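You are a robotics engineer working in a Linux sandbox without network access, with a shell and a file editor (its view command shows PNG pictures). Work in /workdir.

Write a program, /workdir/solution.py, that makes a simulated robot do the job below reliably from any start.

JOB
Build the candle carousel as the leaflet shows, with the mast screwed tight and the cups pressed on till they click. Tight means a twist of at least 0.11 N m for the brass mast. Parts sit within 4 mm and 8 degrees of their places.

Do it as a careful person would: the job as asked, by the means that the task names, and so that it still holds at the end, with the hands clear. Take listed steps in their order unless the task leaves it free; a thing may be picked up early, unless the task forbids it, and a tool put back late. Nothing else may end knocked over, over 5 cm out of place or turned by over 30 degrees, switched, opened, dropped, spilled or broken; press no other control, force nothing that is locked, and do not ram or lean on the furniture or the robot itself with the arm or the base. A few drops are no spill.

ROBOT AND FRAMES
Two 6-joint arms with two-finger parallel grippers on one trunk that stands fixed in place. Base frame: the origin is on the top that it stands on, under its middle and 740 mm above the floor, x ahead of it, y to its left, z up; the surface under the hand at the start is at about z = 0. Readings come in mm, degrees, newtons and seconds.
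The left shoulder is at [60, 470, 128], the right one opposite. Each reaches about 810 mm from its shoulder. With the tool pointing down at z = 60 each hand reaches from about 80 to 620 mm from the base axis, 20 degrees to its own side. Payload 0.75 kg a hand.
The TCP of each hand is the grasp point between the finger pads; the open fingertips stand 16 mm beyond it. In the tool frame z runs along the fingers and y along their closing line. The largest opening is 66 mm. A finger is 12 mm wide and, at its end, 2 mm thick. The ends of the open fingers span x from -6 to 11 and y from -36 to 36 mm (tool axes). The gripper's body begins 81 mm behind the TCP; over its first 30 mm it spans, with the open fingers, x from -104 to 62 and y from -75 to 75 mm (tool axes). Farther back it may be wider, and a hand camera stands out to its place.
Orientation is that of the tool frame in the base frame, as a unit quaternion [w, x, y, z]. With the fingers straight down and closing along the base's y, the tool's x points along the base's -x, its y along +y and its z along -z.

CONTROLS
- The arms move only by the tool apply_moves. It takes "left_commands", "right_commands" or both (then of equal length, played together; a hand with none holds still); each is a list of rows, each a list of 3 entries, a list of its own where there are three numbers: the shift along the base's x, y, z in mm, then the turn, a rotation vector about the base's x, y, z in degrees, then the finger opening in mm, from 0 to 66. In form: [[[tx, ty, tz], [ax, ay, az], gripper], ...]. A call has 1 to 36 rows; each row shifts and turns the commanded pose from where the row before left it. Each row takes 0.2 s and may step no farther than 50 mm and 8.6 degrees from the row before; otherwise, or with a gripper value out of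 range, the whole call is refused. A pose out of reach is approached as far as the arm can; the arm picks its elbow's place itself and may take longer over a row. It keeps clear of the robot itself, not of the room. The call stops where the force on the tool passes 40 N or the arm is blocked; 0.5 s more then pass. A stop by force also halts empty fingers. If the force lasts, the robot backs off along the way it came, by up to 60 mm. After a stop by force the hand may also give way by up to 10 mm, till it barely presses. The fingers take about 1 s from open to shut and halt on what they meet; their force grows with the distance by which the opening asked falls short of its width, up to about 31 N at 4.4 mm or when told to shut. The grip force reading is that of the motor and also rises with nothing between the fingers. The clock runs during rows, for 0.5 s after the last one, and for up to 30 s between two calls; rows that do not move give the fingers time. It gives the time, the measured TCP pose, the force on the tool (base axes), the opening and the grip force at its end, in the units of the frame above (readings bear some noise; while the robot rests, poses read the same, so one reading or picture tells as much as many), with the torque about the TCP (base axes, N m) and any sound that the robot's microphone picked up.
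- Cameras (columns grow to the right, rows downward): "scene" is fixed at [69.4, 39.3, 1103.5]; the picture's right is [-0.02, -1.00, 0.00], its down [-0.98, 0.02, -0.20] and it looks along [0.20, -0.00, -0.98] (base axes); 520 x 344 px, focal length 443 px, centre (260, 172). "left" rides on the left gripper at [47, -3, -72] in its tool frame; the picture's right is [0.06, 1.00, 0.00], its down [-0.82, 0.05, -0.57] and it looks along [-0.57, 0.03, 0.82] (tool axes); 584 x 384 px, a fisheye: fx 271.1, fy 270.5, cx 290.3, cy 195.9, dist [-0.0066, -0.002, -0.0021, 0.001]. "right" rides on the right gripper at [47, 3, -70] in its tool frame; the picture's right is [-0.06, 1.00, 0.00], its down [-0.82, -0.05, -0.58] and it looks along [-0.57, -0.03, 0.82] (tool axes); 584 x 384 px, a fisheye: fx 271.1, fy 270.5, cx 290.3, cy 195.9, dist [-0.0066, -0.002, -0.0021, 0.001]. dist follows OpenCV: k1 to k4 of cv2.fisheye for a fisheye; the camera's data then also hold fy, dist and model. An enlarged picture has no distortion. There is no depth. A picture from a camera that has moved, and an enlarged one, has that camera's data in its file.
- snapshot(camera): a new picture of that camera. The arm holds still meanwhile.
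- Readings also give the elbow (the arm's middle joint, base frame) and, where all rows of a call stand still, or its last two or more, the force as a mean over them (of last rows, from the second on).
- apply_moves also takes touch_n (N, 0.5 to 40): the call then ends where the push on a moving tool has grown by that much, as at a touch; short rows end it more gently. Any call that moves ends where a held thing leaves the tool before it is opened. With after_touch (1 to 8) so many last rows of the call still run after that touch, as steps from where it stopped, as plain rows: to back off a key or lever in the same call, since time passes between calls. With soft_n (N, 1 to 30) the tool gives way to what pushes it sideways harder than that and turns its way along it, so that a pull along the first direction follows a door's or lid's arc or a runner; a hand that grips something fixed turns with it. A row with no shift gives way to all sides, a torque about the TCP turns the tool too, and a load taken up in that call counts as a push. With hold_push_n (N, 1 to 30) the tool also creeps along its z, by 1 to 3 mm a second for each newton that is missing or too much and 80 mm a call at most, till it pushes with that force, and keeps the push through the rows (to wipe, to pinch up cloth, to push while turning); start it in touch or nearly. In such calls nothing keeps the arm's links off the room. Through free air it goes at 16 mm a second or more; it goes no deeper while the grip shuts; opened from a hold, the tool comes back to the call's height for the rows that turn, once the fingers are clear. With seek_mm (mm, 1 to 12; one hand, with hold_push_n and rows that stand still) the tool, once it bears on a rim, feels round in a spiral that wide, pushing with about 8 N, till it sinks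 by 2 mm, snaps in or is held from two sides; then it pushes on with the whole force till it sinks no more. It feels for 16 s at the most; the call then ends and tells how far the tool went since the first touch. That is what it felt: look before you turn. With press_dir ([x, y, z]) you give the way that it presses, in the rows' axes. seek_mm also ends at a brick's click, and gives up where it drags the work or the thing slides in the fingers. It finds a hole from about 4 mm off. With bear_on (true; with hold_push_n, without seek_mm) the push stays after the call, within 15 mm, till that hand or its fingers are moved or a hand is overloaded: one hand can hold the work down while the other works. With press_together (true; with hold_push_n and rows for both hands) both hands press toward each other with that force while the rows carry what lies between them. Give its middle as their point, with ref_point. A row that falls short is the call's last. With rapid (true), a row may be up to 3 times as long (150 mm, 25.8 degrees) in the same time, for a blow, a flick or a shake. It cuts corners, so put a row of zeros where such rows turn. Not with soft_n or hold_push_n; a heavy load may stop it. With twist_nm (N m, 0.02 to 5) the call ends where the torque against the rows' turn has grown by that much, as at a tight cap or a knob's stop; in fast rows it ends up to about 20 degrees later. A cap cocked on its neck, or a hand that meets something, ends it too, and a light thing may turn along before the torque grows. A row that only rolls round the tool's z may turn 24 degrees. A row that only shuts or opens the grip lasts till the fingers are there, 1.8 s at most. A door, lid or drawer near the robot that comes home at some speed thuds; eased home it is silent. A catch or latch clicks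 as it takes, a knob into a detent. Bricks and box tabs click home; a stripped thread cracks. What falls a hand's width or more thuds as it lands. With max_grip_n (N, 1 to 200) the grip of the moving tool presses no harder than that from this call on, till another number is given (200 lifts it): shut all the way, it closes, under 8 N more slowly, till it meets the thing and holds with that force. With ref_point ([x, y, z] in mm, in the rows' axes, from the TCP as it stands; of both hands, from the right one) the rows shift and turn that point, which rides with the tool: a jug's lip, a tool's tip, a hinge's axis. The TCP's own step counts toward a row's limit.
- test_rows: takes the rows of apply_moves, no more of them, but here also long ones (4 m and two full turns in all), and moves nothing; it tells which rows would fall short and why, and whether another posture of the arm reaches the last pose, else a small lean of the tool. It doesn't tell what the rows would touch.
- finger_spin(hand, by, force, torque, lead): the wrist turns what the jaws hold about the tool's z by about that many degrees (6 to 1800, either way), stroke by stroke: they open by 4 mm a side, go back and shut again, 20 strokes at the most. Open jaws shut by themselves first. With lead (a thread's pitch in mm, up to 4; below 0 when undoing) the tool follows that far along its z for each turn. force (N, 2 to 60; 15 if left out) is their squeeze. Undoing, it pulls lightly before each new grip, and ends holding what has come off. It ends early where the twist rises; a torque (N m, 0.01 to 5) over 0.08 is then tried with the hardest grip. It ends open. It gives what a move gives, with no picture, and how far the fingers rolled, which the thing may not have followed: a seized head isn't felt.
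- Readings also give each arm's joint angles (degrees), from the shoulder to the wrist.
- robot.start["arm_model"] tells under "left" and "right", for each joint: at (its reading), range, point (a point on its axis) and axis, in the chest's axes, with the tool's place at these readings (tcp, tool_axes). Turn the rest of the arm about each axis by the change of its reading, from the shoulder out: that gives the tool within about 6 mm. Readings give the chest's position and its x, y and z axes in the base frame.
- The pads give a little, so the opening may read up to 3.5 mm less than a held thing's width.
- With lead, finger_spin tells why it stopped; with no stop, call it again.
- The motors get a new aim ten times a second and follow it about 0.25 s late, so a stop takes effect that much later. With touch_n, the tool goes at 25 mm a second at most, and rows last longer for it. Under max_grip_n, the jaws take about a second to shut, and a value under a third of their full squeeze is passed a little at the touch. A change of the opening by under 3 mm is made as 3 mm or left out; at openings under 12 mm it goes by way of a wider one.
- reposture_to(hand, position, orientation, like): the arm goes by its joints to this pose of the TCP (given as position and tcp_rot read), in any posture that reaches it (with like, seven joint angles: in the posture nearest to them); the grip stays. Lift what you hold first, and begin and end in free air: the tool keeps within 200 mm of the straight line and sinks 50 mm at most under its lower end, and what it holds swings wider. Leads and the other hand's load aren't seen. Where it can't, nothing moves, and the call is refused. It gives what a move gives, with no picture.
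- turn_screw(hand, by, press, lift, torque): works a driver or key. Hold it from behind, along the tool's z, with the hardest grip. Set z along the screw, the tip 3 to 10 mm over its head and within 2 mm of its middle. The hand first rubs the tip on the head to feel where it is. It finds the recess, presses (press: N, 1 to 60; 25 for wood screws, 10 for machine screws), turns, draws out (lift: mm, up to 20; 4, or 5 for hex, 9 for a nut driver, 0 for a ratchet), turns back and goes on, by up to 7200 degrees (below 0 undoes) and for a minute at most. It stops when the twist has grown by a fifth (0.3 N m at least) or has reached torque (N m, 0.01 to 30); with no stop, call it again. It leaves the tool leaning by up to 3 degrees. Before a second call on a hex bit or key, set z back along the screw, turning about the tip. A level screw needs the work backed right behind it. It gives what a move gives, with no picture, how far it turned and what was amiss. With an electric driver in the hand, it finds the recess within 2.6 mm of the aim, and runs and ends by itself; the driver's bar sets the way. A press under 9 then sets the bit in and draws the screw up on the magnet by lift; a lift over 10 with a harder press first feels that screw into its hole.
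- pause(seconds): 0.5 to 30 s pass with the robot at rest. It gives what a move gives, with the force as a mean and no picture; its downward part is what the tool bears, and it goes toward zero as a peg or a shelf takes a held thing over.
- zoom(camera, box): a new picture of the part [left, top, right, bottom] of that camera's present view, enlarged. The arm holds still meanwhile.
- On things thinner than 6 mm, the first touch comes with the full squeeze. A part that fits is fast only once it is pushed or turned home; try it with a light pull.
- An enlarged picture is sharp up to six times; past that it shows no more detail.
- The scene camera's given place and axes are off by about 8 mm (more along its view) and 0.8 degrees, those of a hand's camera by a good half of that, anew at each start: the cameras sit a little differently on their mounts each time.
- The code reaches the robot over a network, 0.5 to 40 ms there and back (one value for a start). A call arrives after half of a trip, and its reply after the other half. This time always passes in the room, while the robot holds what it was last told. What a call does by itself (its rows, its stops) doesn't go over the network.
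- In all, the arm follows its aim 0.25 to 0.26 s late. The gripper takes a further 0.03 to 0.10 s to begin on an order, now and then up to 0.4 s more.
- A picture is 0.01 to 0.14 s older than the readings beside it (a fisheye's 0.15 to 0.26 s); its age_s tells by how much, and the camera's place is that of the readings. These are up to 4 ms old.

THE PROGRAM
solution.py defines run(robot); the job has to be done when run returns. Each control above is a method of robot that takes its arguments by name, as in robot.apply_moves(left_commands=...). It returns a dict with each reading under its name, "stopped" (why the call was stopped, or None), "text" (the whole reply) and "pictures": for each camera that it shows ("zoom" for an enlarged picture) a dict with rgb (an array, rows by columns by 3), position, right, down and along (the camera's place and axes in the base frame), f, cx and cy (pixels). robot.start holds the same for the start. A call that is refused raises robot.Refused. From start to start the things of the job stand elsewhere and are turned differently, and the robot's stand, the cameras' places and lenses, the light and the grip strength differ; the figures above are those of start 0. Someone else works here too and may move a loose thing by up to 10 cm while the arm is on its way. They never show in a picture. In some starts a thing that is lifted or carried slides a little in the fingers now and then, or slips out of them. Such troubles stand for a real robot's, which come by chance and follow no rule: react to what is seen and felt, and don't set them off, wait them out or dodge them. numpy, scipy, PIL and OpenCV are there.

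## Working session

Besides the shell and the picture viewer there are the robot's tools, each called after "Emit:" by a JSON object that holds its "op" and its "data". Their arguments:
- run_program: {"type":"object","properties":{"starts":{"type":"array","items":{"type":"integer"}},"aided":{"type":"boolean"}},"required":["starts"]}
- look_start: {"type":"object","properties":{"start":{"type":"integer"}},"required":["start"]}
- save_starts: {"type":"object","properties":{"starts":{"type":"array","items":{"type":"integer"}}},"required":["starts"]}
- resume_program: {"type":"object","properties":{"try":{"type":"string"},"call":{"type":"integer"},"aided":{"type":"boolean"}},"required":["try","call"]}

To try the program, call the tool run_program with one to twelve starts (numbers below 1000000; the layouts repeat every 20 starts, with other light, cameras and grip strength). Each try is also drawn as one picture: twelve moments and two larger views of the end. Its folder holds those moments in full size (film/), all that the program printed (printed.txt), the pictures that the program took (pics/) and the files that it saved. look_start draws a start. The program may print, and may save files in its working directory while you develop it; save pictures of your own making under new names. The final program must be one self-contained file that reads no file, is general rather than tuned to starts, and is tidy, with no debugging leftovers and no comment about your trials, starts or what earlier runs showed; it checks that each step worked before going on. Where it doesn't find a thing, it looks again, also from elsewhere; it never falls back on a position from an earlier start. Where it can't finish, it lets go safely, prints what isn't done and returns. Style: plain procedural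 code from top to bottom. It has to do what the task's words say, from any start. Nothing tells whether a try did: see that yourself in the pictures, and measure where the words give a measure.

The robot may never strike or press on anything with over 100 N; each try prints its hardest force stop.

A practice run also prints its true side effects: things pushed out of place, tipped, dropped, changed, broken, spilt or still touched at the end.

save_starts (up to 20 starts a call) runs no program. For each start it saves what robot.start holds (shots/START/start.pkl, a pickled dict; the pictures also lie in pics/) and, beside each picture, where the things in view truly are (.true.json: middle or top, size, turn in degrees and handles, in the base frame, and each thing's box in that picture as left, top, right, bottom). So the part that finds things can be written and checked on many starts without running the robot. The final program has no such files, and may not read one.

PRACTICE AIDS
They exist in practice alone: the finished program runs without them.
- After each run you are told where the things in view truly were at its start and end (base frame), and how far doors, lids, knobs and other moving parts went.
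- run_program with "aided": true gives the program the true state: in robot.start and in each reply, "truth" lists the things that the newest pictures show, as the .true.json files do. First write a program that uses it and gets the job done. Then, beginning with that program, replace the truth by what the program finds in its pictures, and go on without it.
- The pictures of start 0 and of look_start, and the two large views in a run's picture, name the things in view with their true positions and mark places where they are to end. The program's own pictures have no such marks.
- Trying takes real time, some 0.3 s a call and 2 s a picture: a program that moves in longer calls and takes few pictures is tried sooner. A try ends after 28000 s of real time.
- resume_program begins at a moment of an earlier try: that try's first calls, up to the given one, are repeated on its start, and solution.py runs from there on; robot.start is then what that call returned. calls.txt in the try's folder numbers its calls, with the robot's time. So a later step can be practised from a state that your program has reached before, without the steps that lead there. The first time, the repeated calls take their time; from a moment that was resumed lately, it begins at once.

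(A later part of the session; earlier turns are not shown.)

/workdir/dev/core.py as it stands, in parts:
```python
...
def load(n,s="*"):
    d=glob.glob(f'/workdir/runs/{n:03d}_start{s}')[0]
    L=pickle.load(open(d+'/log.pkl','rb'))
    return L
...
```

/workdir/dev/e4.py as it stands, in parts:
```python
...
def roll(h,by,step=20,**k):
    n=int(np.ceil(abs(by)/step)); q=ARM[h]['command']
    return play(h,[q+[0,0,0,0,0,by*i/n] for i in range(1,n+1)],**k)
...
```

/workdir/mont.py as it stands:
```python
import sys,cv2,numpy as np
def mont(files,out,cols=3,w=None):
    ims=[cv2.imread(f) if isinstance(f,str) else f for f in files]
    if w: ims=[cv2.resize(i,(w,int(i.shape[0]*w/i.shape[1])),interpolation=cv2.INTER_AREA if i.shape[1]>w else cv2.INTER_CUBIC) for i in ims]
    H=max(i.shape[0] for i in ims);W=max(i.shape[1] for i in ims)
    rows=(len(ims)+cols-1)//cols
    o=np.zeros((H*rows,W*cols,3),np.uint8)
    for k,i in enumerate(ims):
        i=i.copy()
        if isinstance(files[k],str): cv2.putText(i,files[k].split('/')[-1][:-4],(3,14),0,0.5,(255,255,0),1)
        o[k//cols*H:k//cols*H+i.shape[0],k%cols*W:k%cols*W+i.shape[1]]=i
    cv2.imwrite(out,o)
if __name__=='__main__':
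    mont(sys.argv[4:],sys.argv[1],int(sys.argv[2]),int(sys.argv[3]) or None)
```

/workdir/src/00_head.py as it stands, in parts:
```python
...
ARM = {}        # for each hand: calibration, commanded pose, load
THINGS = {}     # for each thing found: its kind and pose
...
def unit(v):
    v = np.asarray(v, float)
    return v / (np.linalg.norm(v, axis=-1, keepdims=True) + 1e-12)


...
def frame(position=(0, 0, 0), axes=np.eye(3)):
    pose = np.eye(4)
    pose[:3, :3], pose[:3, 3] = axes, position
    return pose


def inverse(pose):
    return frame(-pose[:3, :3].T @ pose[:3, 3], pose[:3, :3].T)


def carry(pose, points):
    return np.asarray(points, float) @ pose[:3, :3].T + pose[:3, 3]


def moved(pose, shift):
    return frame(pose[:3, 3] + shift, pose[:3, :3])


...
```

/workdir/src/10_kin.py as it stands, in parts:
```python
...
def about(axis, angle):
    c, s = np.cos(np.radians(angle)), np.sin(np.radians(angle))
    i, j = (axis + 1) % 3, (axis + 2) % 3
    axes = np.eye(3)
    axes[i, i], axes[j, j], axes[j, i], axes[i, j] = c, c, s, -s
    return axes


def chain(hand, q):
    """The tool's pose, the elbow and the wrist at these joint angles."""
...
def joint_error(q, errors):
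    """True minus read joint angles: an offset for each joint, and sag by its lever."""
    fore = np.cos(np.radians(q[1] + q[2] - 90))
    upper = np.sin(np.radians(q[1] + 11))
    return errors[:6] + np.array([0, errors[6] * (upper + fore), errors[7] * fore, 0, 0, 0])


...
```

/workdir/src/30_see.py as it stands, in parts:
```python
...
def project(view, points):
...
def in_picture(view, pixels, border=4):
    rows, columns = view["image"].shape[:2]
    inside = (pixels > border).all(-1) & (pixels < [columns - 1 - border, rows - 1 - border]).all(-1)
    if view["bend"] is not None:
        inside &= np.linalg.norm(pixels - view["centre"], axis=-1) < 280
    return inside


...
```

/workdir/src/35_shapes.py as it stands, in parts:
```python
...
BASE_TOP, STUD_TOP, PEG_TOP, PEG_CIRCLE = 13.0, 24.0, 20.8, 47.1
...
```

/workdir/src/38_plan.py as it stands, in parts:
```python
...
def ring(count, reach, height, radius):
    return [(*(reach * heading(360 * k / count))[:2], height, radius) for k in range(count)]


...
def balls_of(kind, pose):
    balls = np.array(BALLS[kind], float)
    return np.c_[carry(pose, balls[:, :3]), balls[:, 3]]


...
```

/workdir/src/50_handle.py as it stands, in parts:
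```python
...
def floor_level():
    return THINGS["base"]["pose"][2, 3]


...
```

View /workdir/runs/028_start0/film.png

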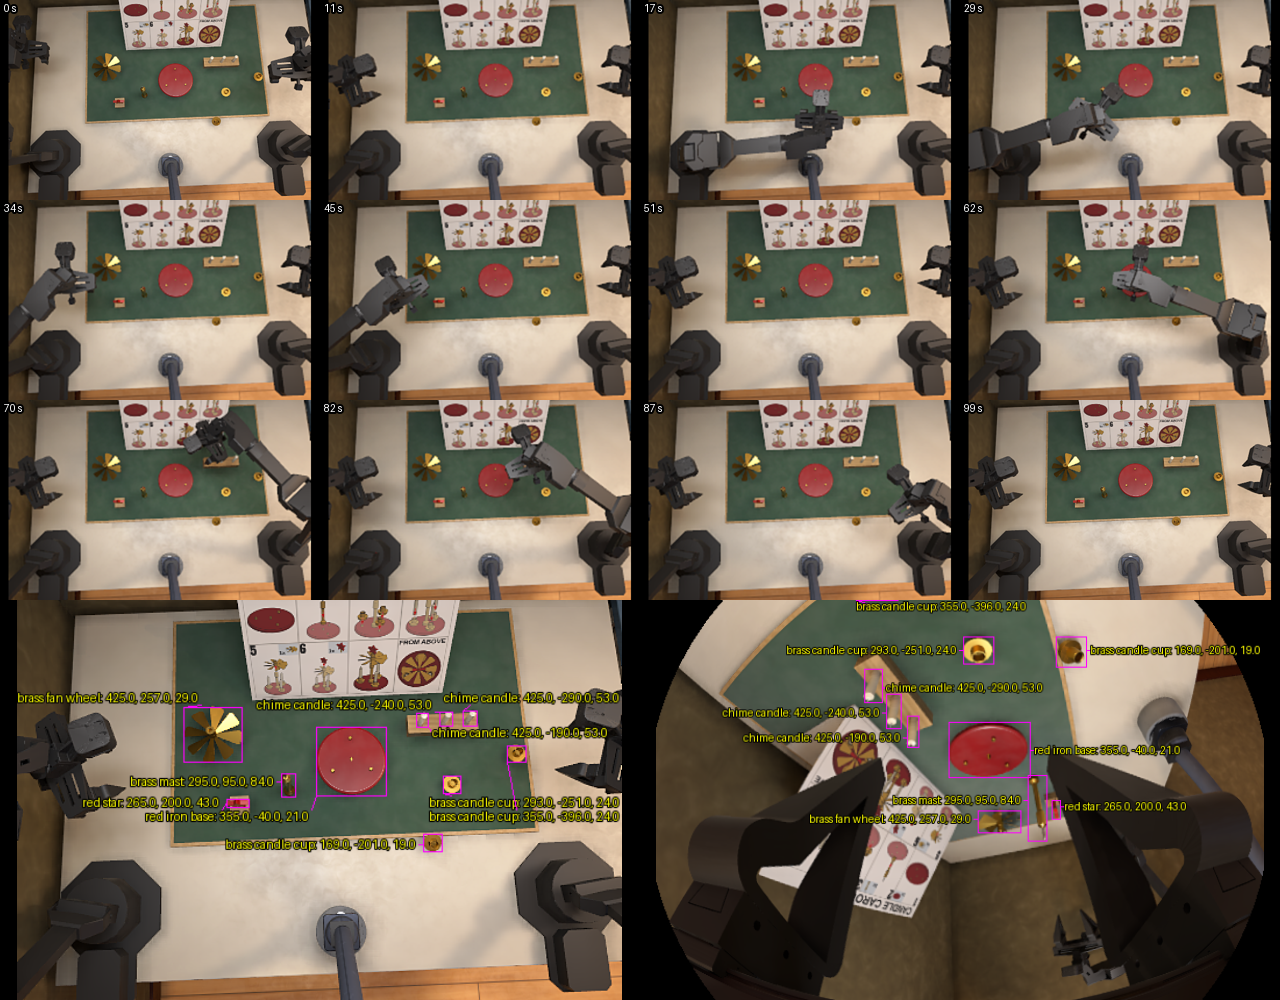

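```bash
cd /workdir/dev; python3 - <<'E'
from core import *
for s in (0,1,3,9):
    L=load(28,s)
    for v in L:
        if v['tag'] in('survey','lookout') and v['hand']=='left':
            P,e,w=chain('left',v['joints']); print(s,v['n'],v['joints'],'elbow',e,'wrist',w)
E
python3 - <<'E'
from core import *
ims=[]
for s in (0,3,8):
    L=load(28,s)
    for v in L:
        if v['tag'] in('survey',): ims.append(np.ascontiguousarray(v['image'][:,:,::-1]))
mont(ims[:24],'../view/a.png',4,480)
E
```

```text
0 8 [ -8.38 -30.28 107.6  -22.69  90.21  59.14] elbow [-38.37 484.49 417.33] wrist [251.19 441.84 483.17]
0 23 [-77.49   3.29  73.82   0.35 101.31 -36.67] elbow [ 76.7  394.73 424.07] wrist [140.04 109.24 491.02]
0 26 [-55.77  13.4   60.68   2.08 100.33 -34.29] elbow [131.94 364.27 405.93] wrist [294.24 125.76 488.22]
0 29 [-44.56 -20.05 101.59   6.32  89.38 -43.09] elbow [ 26.88 502.61 430.39] wrist [238.32 294.42 474.5 ]
0 32 [-55.51 -23.03  99.97  -3.57 106.13 -26.84] elbow [ 24.8  521.24 427.56] wrist [190.27 280.35 495.35]
0 35 [-22.94 -28.54 119.04 -22.17  76.18  64.48] elbow [-23.45 505.31 420.22] wrist [252.82 388.4  417.56]
0 38 [-54.75 -15.39  96.17   2.52  98.98 -82.73] elbow [ 47.45 487.76 433.17] wrist [218.34 245.91 481.21]
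1 8 [ -8.02 -29.71 106.09 -22.94  92.15  58.82] elbow [-35.63 483.48 418.3 ] wrist [253.08 442.78 488.94]
1 23 [-77.64   3.16  73.94   0.43 100.76 -39.02] elbow [ 76.36 395.34 424.24] wrist [138.94 109.7  491.25]
1 26 [-55.94  12.51  62.46   2.7  100.97 -37.37] elbow [129.19 367.65 407.89] wrist [291.44 127.6  485.69]
1 29 [-44.04 -19.27  99.26   6.66  91.08 -44.66] elbow [ 29.56 499.44 431.  ] wrist [241.92 294.05 483.14]
1 32 [-54.3  -22.69  99.27  -1.65 105.99 -31.18] elbow [ 24.79 519.01 427.93] wrist [195.07 282.02 497.52]
1 35 [-22.32 -26.95 117.21 -22.64  79.85  62.87] elbow [-16.28 501.32 422.62] wrist [261.23 387.37 421.26]
1 38 [-56.5  -17.09  97.06   6.1   97.79 -86.83] elbow [ 43.   495.69 432.39] wrist [206.04 249.34 484.64]
3 8 [ -7.98 -29.94 106.73 -22.96  91.57  59.23] elbow [-36.79 483.56 417.91] wrist [252.44 443.03 486.47]
3 29 [-76.9    3.35  72.73   3.03 102.14 -33.25] elbow [ 77.55 394.56 423.98] wrist [143.54 110.95 496.14]
3 32 [-56.06  13.33  62.16   6.07 100.19 -31.98] elbow [131.21 364.2  406.09] wrist [293.37 123.26 481.26]
3 35 [-44.43 -18.93  99.48   9.57  90.11 -40.05] elbow [ 31.02 498.4  431.24] wrist [242.36 291.26 480.5 ]
3 38 [-56.11 -23.75 100.55  -0.05 106.46 -24.3 ] elbow [ 23.25 524.72 426.75] wrist [186.09 282.26 495.28]
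3 41 [-22.3  -26.65 117.52 -19.85  78.99  68.13] elbow [-14.9  500.72 423.04] wrist [262.63 386.9  418.51]
3 44 [-57.37 -16.6   97.23   9.46  96.9  -82.37] elbow [ 44.8  493.74 432.64] wrist [204.42 244.46 481.45]
9 8 [ -8.05 -30.23 106.25 -22.81  92.31  58.88] elbow [-38.22 483.88 417.41] wrist [250.02 443.14 489.9 ]
9 29 [-77.2    2.99  72.23  -0.01 103.03 -39.03] elbow [ 76.73 396.33 424.47] wrist [140.98 113.46 501.01]
9 32 [-56.05  12.96  63.2    2.6   99.53 -37.09] elbow [130.23 365.67 406.9 ] wrist [292.9  124.02 478.64]
9 35 [-44.02 -17.77  96.85   6.35  91.35 -44.95] elbow [ 35.26 493.9  432.  ] wrist [247.1  289.21 488.81]
9 38 [-56.31 -24.04 100.14  -2.71 107.58 -29.  ] elbow [ 22.61 526.09 426.42] wrist [184.15 283.78 498.48]
9 41 [-22.25 -27.21 117.24 -23.32  79.57  62.85] elbow [-17.57 501.74 422.24] wrist [260.09 388.13 422.05]
9 44 [-57.26 -16.34  97.     6.07  97.03 -86.94] elbow [ 45.5  492.55 432.76] wrist [205.61 243.56 481.44]
```

View /workdir/view/a.png

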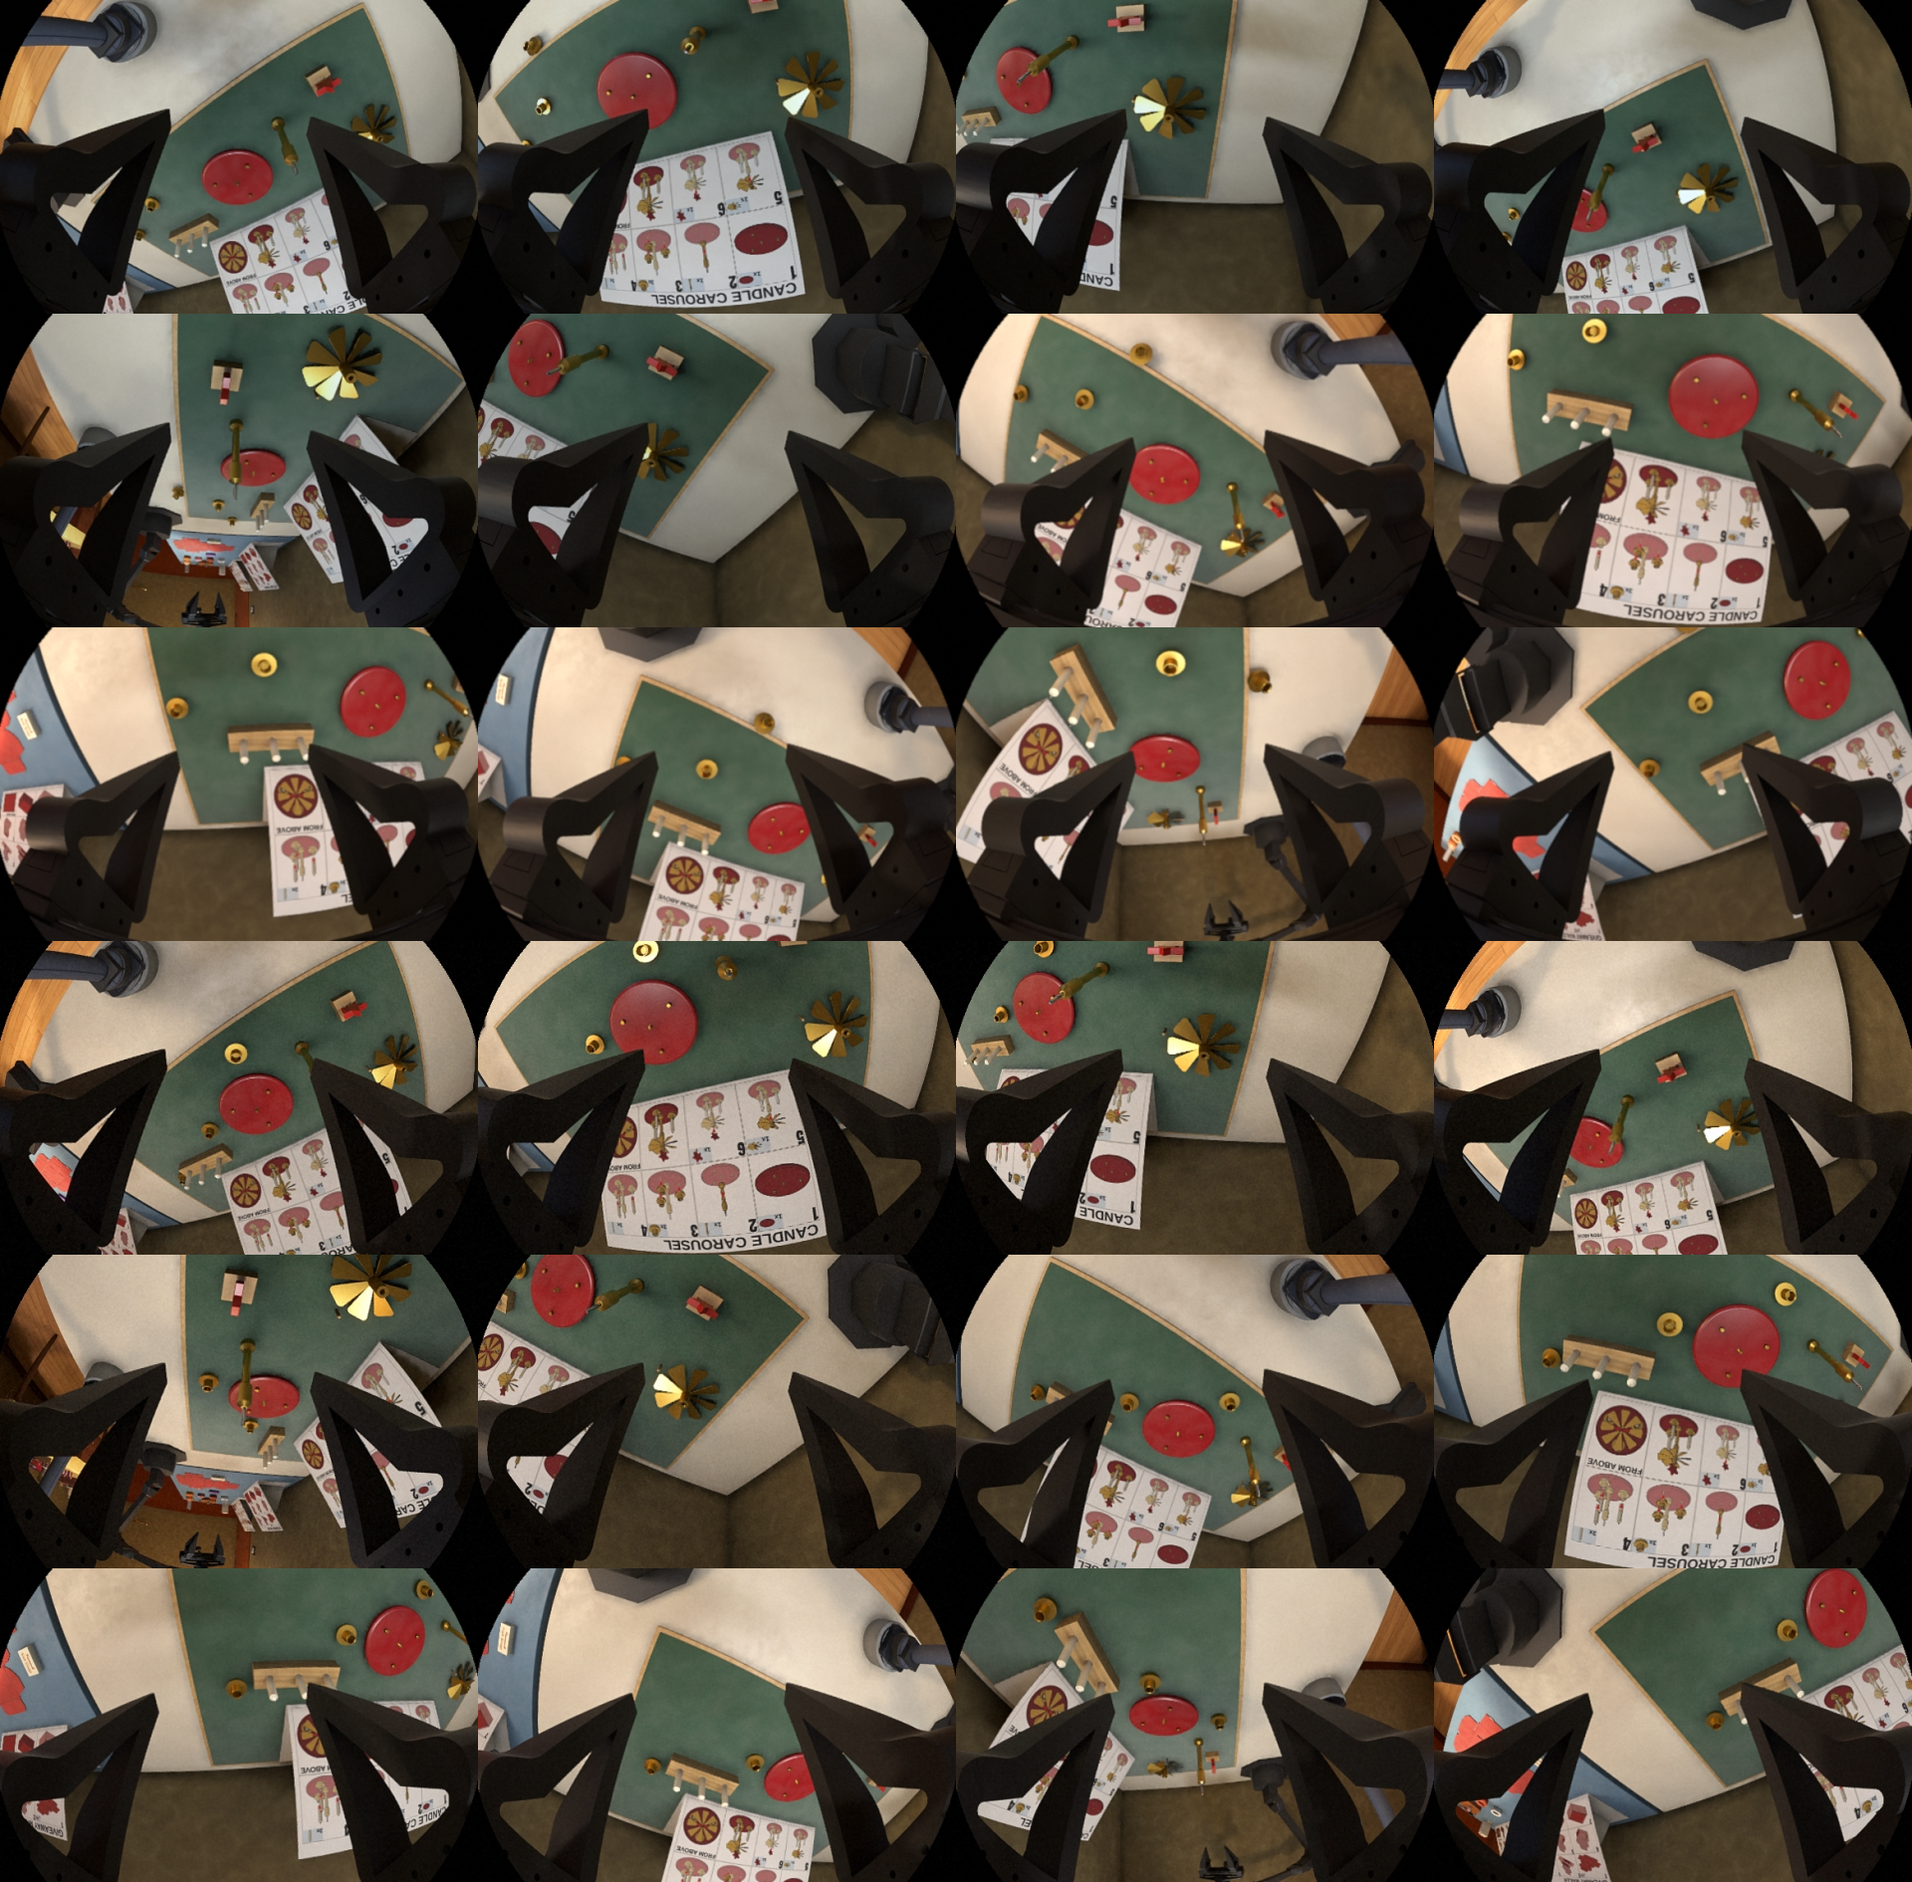

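```bash
cd /workdir/dev; cat > sv.py <<'E'
from core import *
import time
KINDS={'mast':'mast','cup':'cup','chime':'candle','fan':'fan','star':'star','iron':'base'}
def setup(run,s,tags=('survey',)):
    L=load(run,s); f=sorted(glob.glob(f'/workdir/runs/{run:03d}_start{s}/state_*.pkl'))[-1]
    a,t=pickle.load(open(f,'rb')); ARM.update(a); THINGS.clear(); THINGS['base']=t['base']
    V=[]
    for v in L:
        if v['tag'] in tags:
            h=v['hand']; q=v['joints']
            V.append(dict(v,image=v['image'].astype(np.float32),pose=chain(h,q+joint_error(q,ARM[h]['errors']))[0]@ARM[h]['mount']))
    T={}
    for v in L:
        for t in v['truth'] or []:
            for key,kind in KINDS.items():
                if key in t['name']: T[kind,tuple(t['centre'])]=t
    b=[t for (k,_),t in T.items() if k=='base'][0]
    M=THINGS['base']['pose']@inverse(frame(np.array(b['centre'])-[0,0,12]))
    return V,[(k,carry(M,t['centre']),t) for (k,_),t in T.items()]
E
python3 - <<'E'
from sv import *
def chroma(im):
    l=np.log(im+8); return l[...,0]-l[...,1],l[...,1]-l[...,2]
out=[]
for s in (0,1,2,3,4,6,7,8,9,10,11,14):
    V,T=setup(28,s)
    B=THINGS['base']['pose']
    for v in (V[1],V[7]):
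        def c(p):
            px=project(v,np.array(p,float)); x,y=px.round().astype(int)
            if not in_picture(v,px): return '      -      '
            c=v['image'][y-1:y+2,x-1:x+2].mean((0,1)); u,w=chroma(c); return '%5.2f %5.2f %3d'%(u,w,c[1])
        print(s,v['hand'][0],'mat',c(carry(B,[-100,-20,0])),'| base',c(carry(B,[0,30,13])),'| rack',c(carry(B,[70,-175,26])),'| mast',c(carry(B,[-60,135,60])),'| table',c(carry(B,[-200,200*(1 if v['hand']=='left' else -1),0])))
    if s in (0,4,7,8):
      for v in (V[1],V[7]):
        u,w=chroma(cv2.GaussianBlur(v['image'],(0,0),0.7))
        out+=[v['image'][:,:,::-1].astype(np.uint8),cv2.applyColorMap(np.clip(w*200,0,255).astype(np.uint8),cv2.COLORMAP_JET)]
mont([np.ascontiguousarray(o[:230]) for o in out],'../view/a.png',4,480)
E
```

```text
0 l mat -0.27  0.12  87 | base  0.88 -0.02  46 | rack  0.02  0.18  12 | mast  0.12  0.59  49 | table       -      
0 r mat -0.17  0.22  86 | base  1.13 -0.01  44 | rack  0.25  0.39 133 | mast  0.21  1.00  55 | table       -      
1 l mat -0.19  0.14  88 | base  0.98  0.01  48 | rack  0.09  0.23  17 | mast -0.02  0.50  43 | table       -      
1 r mat -0.23  0.17  78 | base  1.10 -0.07  38 | rack  0.19  0.35 120 | mast  0.14  1.00  51 | table       -      
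2 l mat -0.27  0.18  64 | base  0.95 -0.04  33 | rack  0.10  0.04  13 | mast  0.09  0.60  38 | table       -      
2 r mat -0.23  0.17  87 | base  1.30 -0.08  33 | rack  0.23  0.36 114 | mast  0.28  0.96  53 | table       -      
3 l mat -0.19  0.17  80 | base  0.93 -0.01  50 | rack  0.12  0.09  16 | mast  0.25  0.62  68 | table       -      
3 r mat -0.21  0.19  87 | base  1.22 -0.03  38 | rack  0.23  0.38 122 | mast  0.17  0.98  56 | table       -      
4 l mat -0.26  0.15  68 | base  0.91 -0.03  38 | rack  0.06  0.10  17 | mast  0.07  0.55  41 | table       -      
4 r mat -0.19  0.15  76 | base  1.24 -0.05  31 | rack  0.24  0.34  99 | mast  0.31  0.99  45 | table       -      
6 l mat -0.13  0.25  63 | base  1.10  0.12  37 | rack  0.21  0.22  11 | mast  0.26  0.55  72 | table       -      
6 r mat -0.18  0.21 107 | base  1.25 -0.02  46 | rack  0.25  0.41 148 | mast  0.18  0.93  72 | table       -      
7 l mat -0.25  0.18  72 | base  1.03  0.04  43 | rack  0.07  0.16  16 | mast  0.03  0.60  38 | table       -      
7 r mat -0.21  0.19  91 | base  1.17 -0.02  41 | rack  0.23  0.38 124 | mast  0.18  0.99  56 | table       -      
8 l mat -0.18  0.20  96 | base  0.95  0.05  59 | rack  0.12  0.14  24 | mast  0.26  0.73  80 | table       -      
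8 r mat -0.13  0.23 100 | base  1.33 -0.00  40 | rack  0.27  0.40 134 | mast  0.28  0.79  60 | table       -      
9 l mat -0.23  0.17  76 | base  0.57 -0.02  65 | rack  0.05  0.17  20 | mast       -       | table       -      
9 r mat       -       | base  1.06 -0.03  46 | rack  0.27  0.39  97 | mast  0.20  0.90  57 | table       -      
10 l mat -0.20  0.13  87 | base  0.98 -0.05  52 | rack  0.10  0.05  24 | mast  0.06  0.52  57 | table       -      
10 r mat -0.19  0.17  96 | base  1.27 -0.05  40 | rack  0.24  0.38 127 | mast  0.30  0.87  63 | table       -      
11 l mat -0.21  0.14  73 | base  1.02 -0.01  41 | rack  0.09  0.13  15 | mast  0.22  0.60  87 | table       -      
11 r mat -0.24  0.16  80 | base  1.18 -0.08  35 | rack  0.21  0.36 113 | mast  0.29  1.01  51 | table       -      
14 l mat -0.20  0.16  72 | base  0.98 -0.03  40 | rack  0.06  0.19  18 | mast  0.08  0.55  43 | table       -      
14 r mat -0.22  0.15  84 | base  1.27 -0.05  32 | rack  0.22  0.37 107 | mast  0.33  0.97  46 | table       -      
```

View /workdir/view/a.png

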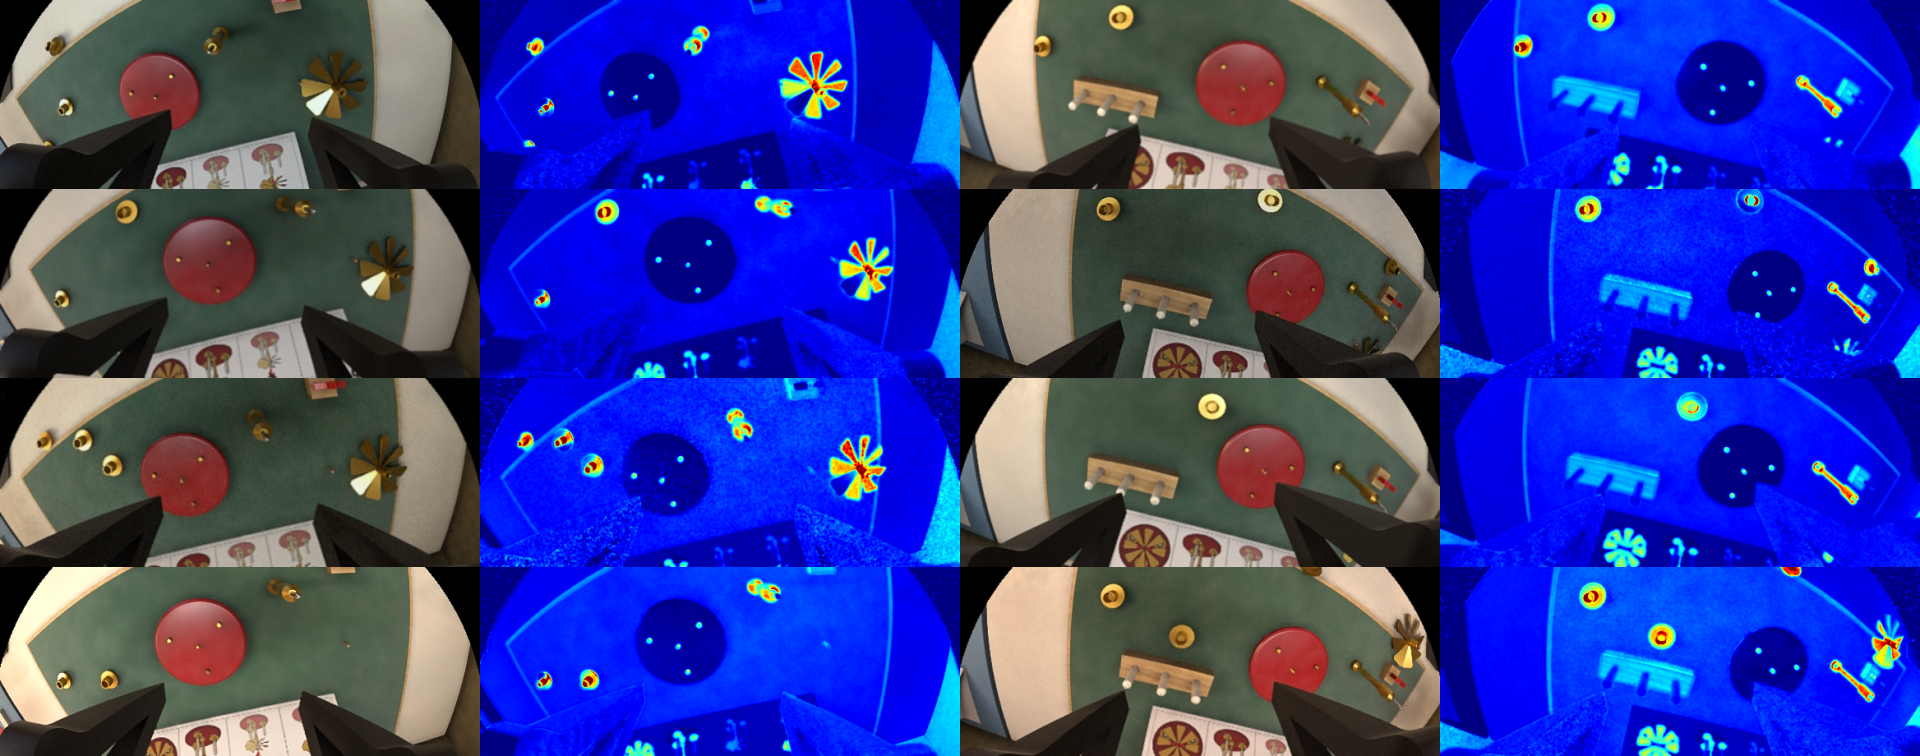

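```bash
cd /workdir; cat > src/45_search.py <<'E'
# ---------------------------------------------------------------- searching the table

CELL = 4.0
GRID = np.stack(np.meshgrid(np.arange(60, 600, CELL), np.arange(-520, 520, CELL), indexing="ij"), -1)
BRASS, RED, WOOD, WAX, MAT, SEEN = range(6)
COLOUR = {"base": RED, "mast": BRASS, "cup": BRASS, "candle": WAX, "fan": BRASS, "star": RED, "block": WOOD, "rack": WOOD}


def ramp(value, low, high):
    return np.clip((value - low) / (high - low), 0, 1)


def tints(view):
    """For each pixel, how much it looks like each material, and whether it shows the room and not the black hand."""
    if "tints" not in view:
        red, green, blue = np.log(cv2.GaussianBlur(view["image"], (0, 0), 0.7) + 8).transpose(2, 0, 1)
        warm, yellow = red - green, green - blue
        brass, scarlet, mat = ramp(yellow, 0.42, 0.7), ramp(warm, 0.4, 0.7), ramp(warm, 0.0, -0.1)
        seen = np.maximum(ramp(green, 3.6, 4.0), np.maximum(brass, scarlet))
        rest, tan = (1 - brass) * (1 - scarlet) * (1 - mat) * seen, ramp(yellow, 0.22, 0.32)
        view["tints"] = np.dstack([brass, scarlet, rest * tan, rest * (1 - tan), mat * seen * (1 - brass), seen]).astype(np.float32)
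    return view["tints"]


def layer(views, height):
    """A map of the level at this height: for each cell, the share of the views that show each material there."""
    points, total = np.dstack([GRID, np.full(GRID.shape[:2], height)]), 0
    for view in views:
        way = points - view["pose"][:3, 3]
        weight = unit(way)[..., 2:] ** 2 * (way[..., 2:] < 0)
        total = total + weight * cv2.remap(tints(view), project(view, points).astype(np.float32), None, cv2.INTER_LINEAR)
    return (total / (total[..., SEEN:] + 0.15)).astype(np.float32)


def smooth(values, size):
    return cv2.GaussianBlur(values, (0, 0), size / CELL)


def find_base(views):
    """The place where a red disc of the base's size lies on the green mat, if there is one."""
    seen = layer(views, 20.0)
    radius = CELL * np.hypot(*np.mgrid[-28:29, -28:29])
    disc, round_it = [(ring / ring.sum()).astype(np.float32) for ring in (radius < 70, (radius > 84) & (radius < 110))]
    score = cv2.filter2D(seen[..., RED], -1, disc - round_it) * cv2.filter2D(seen[..., MAT], -1, round_it)
    best = np.unravel_index(score.argmax(), score.shape)
    return frame([*GRID[best], 20.0 - BASE_TOP + 2]) if score[best] > 0.12 else None


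def likely_places(views, kind, stances, count):
    """Poses at which the views show the kind's colour all over its body, and less of it round about."""
    layers, scores = {}, []
    for stance in stances:
        body, score = balls_of(kind, stance), 0
        body = body[body[:, 2] >= np.median(body[:, 2]) - (1 if kind == "star" else 99)]
        for x, y, z, radius in body:
            level = 6 * round(z / 6)
            if level not in layers:
                layers[level] = layer(views, level)[..., COLOUR[kind]]
            score = score + np.roll(layers[level], (-round(x / CELL), -round(y / CELL)), (0, 1)) / len(body)
        scores.append(smooth(score, 2) - 0.7 * smooth(score, 2.5 * body[:, 3].max()))
    score, which = np.max(scores, axis=0), np.argmax(scores, axis=0)
    score[GRID[..., 0] > THINGS["base"]["pose"][0, 3] + 170] = 0
    places = []
    while len(places) < count and score.max() > 0.04:
        best = np.unravel_index(score.argmax(), score.shape)
        places.append((score[best], moved(stances[which[best]], [*GRID[best], 0])))
        score[np.linalg.norm(GRID - GRID[best], axis=2) < 22] = 0
    return places
E
cd dev; python3 - <<'E'
from sv import *
for s in (0,1,2,3,4,6,7,8,9,10,11,14):
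    V,T=setup(28,s); t0=time.time()
    L=[dict(v,image=v['image'].astype(np.float32)) for v in load(28,s) if v['tag']=='lookout']
    print(s,'base',[(find_base(l)[:2,3]-THINGS['base']['pose'][:2,3]).round() if find_base(l) is not None else None for l in (L[:1],L[1:],L)])
    z=floor_level()
    for kind,dz in (('fan',0),('mast',0),('star',4),('block',0),('rack',0),('candle',6),('cup',0)):
        P=likely_places(V,kind,[frame([0,0,z+dz])],6)
        tr=[c for k,c,_ in T if k==kind] or [carry(THINGS['base']['pose'],{'block':[-90,240,0],'rack':[70,-200,0]}[kind])]
        print('   %-7s'%kind,' '.join('%.2f/%3d'%(sc,min(np.linalg.norm(c[:2]-p[:2,3]) for c in tr)) for sc,p in P))
print(time.time()-t0)
E
```

```text
0 base [array([ 12., -34.]), array([  4., -10.]), array([  4., -14.])]
   fan     0.30/  5 0.22/ 22 0.22/ 28 0.21/ 25 0.21/ 31 0.20/ 32
   mast    0.55/  4 0.34/182 0.31/329 0.26/189 0.25/344 0.24/199
   star    0.78/  1 0.51/251 0.49/232 0.48/265 0.48/373 0.47/230
   block   0.63/520 0.60/413 0.59/495 0.56/471 0.54/448 0.48/532
   rack    0.55/ 11 0.48/ 14 0.47/ 16 0.45/ 28 0.44/ 31 0.38/ 39
   candle  0.59/  0 0.51/  2 0.51/  1 0.46/ 97 0.43/266 0.43/258
   cup     0.82/  1 0.77/  1 0.69/  2 0.55/535 0.49/531 0.48/321
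1 base [array([ 7., -9.]), array([ 7., -9.]), array([ 7., -9.])]
   fan     0.29/  7 0.22/ 15 0.20/ 23 0.19/ 29 0.19/ 29 0.18/ 27
   mast    0.54/  3 0.35/ 82 0.30/ 81 0.27/357 0.25/ 81 0.24/ 49
   star    0.75/  1 0.50/255 0.49/233 0.48/237 0.47/264 0.46/249
   block   0.63/525 0.63/495 0.60/412 0.58/471 0.53/446 0.47/490
   rack    0.56/ 10 0.48/ 25 0.47/ 18 0.45/ 14 0.44/ 34 0.38/ 39
   candle  0.60/  1 0.55/  1 0.52/  2 0.49/ 97 0.43/257 0.42/263
   cup     0.75/  4 0.74/  1 0.65/  2 0.47/223 0.46/285 0.45/308
2 base [array([ 3., 19.]), array([ -1., -25.]), array([3., 7.])]
   fan     0.32/  6 0.26/ 27 0.23/ 23 0.23/ 28 0.22/ 22 0.21/ 17
   mast    0.58/  0 0.31/166 0.31/450 0.28/187 0.27/193 0.26/210
   star    0.85/  1 0.52/270 0.49/274 0.48/249 0.47/241 0.44/368
   block   0.66/411 0.63/434 0.62/520 0.60/486 0.58/464 0.56/430
   rack    0.60/ 12 0.52/ 24 0.51/ 12 0.50/ 29 0.49/ 16 0.40/ 46
   candle  0.57/  0 0.55/  0 0.53/  2 0.45/111 0.43/509 0.43/ 95
   cup     0.80/  1 0.74/  2 0.64/  2 0.57/206 0.53/210 0.48/195
3 base [array([-5., 41.]), array([ -1., -63.]), array([ -1., -59.])]
   fan     0.34/  6 0.27/ 16 0.26/ 29 0.26/ 30 0.25/ 23 0.25/ 23
   mast    0.63/  4 0.34/182 0.27/170 0.26/201 0.24/172 0.24/208
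   star    0.81/  3 0.51/266 0.49/245 0.48/270 0.47/258 0.47/374
   block   0.64/409 0.62/518 0.60/438 0.55/435 0.55/461 0.53/495
   rack    0.57/ 12 0.50/ 14 0.49/ 14 0.49/ 27 0.48/ 26 0.40/ 36
   candle  0.50/  4 0.50/  5 0.49/  4 0.47/ 95 0.44/528 0.44/108
   cup     0.83/  1 0.73/  0 0.67/  1 0.54/361 0.53/113 0.53/346
4 base [array([ 34., -32.]), array([ 6., 12.]), array([10.,  4.])]
   fan     0.31/  5 0.24/ 23 0.22/ 21 0.22/ 25 0.20/ 29 0.19/ 31
   mast    0.61/  1 0.35/113 0.31/173 0.25/214 0.24/454 0.24/192
   star    0.84/  1 0.53/268 0.49/370 0.49/277 0.49/249 0.47/273
   block   0.66/411 0.62/485 0.61/437 0.59/516 0.58/458 0.51/433
   rack    0.59/ 10 0.51/ 14 0.51/ 28 0.47/ 28 0.45/ 17 0.40/ 52
   candle  0.53/  1 0.52/  2 0.52/  2 0.46/113 0.44/370 0.43/ 97
   cup     0.80/  0 0.70/  1 0.70/  2 0.61/291 0.51/270 0.51/112
6 base [None, array([-13.,  19.]), array([-13.,  11.])]
   fan     0.37/  1 0.26/ 21 0.25/ 23 0.24/ 24 0.24/ 22 0.23/ 34
   mast    0.61/  4 0.36/145 0.29/177 0.29/ 20 0.29/180 0.28/156
   star    0.77/  4 0.50/259 0.49/248 0.47/235 0.46/260 0.46/267
   block   0.63/524 0.59/501 0.57/440 0.57/410 0.52/535 0.52/446
   rack    0.58/ 13 0.50/ 10 0.49/ 26 0.48/ 28 0.42/ 25 0.42/ 27
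   candle  0.48/  3 0.44/110 0.43/542 0.43/  1 0.43/ 99 0.42/510
   cup     0.82/  2 0.75/  2 0.66/  4 0.61/139 0.59/140 0.50/164
7 base [array([-40.,  33.]), array([16., 77.]), array([-36.,  33.])]
   fan     0.33/  5 0.25/ 27 0.25/ 17 0.23/ 23 0.20/ 28 0.20/ 40
   mast    0.57/  5 0.31/185 0.30/252 0.29/205 0.25/399 0.25/227
   star    0.83/  3 0.53/262 0.51/243 0.48/266 0.48/242 0.48/376
   block   0.65/521 0.65/415 0.60/437 0.59/498 0.53/  6 0.51/460
   rack    0.59/ 10 0.52/ 24 0.49/ 14 0.49/ 17 0.49/ 27 0.41/ 35
   candle  0.56/  0 0.52/  1 0.52/  2 0.48/102 0.45/115 0.44/264
   cup     0.76/  2 0.65/  2 0.62/468 0.53/475 0.50/245 0.49/429
8 base [array([-23.,  82.]), array([ 17., -18.]), array([-23.,  74.])]
   fan     0.35/  3 0.24/ 26 0.23/ 27 0.22/ 26 0.22/ 22 0.22/ 30
   mast    0.61/  6 0.50/171 0.40/146 0.39/213 0.37/207 0.37/192
   star    0.82/  5 0.51/268 0.48/245 0.47/266 0.46/242 0.46/358
   block   0.60/406 0.53/440 0.52/427 0.52/485 0.50/459 0.49/  7
   rack    0.52/ 13 0.47/  9 0.47/ 19 0.45/ 21 0.45/ 32 0.38/ 43
   candle  0.51/513 0.49/530 0.48/515 0.48/ 99 0.47/112 0.46/  8
   cup     0.82/  3 0.81/  6 0.62/  0 0.61/322 0.56/296 0.54/211
9 base [array([ 17., -10.]), array([-23., -70.]), array([-23., -66.])]
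   fan     0.39/  2 0.28/ 23 0.27/ 19 0.26/ 23 0.24/ 25 0.23/ 33
   mast    0.58/  3 0.39/167 0.38/151 0.37/415 0.37/167 0.33/178
   star    0.75/  1 0.54/268 0.51/246 0.50/271 0.46/267 0.46/376
   block   0.64/408 0.61/521 0.60/431 0.57/491 0.53/453 0.51/427
   rack    0.54/ 10 0.51/ 14 0.50/ 18 0.45/ 24 0.44/ 34 0.40/ 35
   candle  0.61/  2 0.58/  2 0.57/  1 0.46/540 0.46/255 0.45/519
   cup     0.83/  0 0.72/  3 0.70/  4 0.62/396 0.54/248 0.53/357
10 base [array([-9., 12.]), array([7., 4.]), array([-1.,  8.])]
   fan     0.31/  6 0.24/ 30 0.23/ 17 0.22/ 30 0.21/ 21 0.18/ 32
   mast    0.55/  3 0.33/465 0.27/181 0.22/197 0.20/206 0.20/229
   star    0.82/  1 0.50/276 0.48/248 0.48/272 0.47/237 0.47/268
   block   0.65/409 0.60/435 0.59/484 0.58/462 0.55/507 0.52/428
   rack    0.55/ 11 0.50/ 12 0.48/ 30 0.46/ 18 0.42/ 30 0.39/ 41
   candle  0.50/  3 0.49/  2 0.48/  3 0.47/ 96 0.44/109 0.42/370
   cup     0.76/  1 0.65/  2 0.63/  1 0.54/358 0.54/401 0.52/399
11 base [array([ 14., -20.]), array([  2., -12.]), array([  6., -16.])]
   fan     0.31/ 12 0.27/ 12 0.22/ 31 0.22/ 22 0.21/ 35 0.20/ 36
   mast    0.62/  2 0.42/119 0.36/166 0.34/ 93 0.34/130 0.34/112
   star    0.82/  0 0.52/262 0.51/372 0.50/241 0.48/271 0.48/241
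   block   0.65/412 0.63/518 0.62/436 0.57/457 0.56/495 0.50/429
   rack    0.57/  9 0.50/ 13 0.49/ 29 0.47/ 26 0.41/ 20 0.39/ 36
   candle  0.53/  1 0.50/  2 0.49/  0 0.47/ 99 0.46/112 0.42/535
   cup     0.78/  2 0.78/  2 0.72/  3 0.53/172 0.52/185 0.48/147
14 base [array([ 8., 19.]), array([ -4., -45.]), array([ 8., 15.])]
   fan     0.35/  1 0.25/ 22 0.23/ 21 0.22/ 26 0.22/ 25 0.21/ 25
   mast    0.61/  4 0.37/322 0.28/183 0.25/201 0.24/476 0.22/220
   star    0.87/  2 0.52/375 0.51/270 0.48/275 0.48/250 0.46/359
   block   0.62/411 0.61/486 0.61/512 0.57/437 0.57/459 0.55/433
   rack    0.57/ 10 0.51/ 13 0.49/ 28 0.49/ 24 0.49/ 17 0.40/ 34
   candle  0.53/  2 0.51/  3 0.50/  2 0.46/109 0.45/515 0.44/ 97
   cup     0.81/  1 0.81/  3 0.69/  0 0.59/452 0.56/425 0.53/477
1.6953372955322266
```

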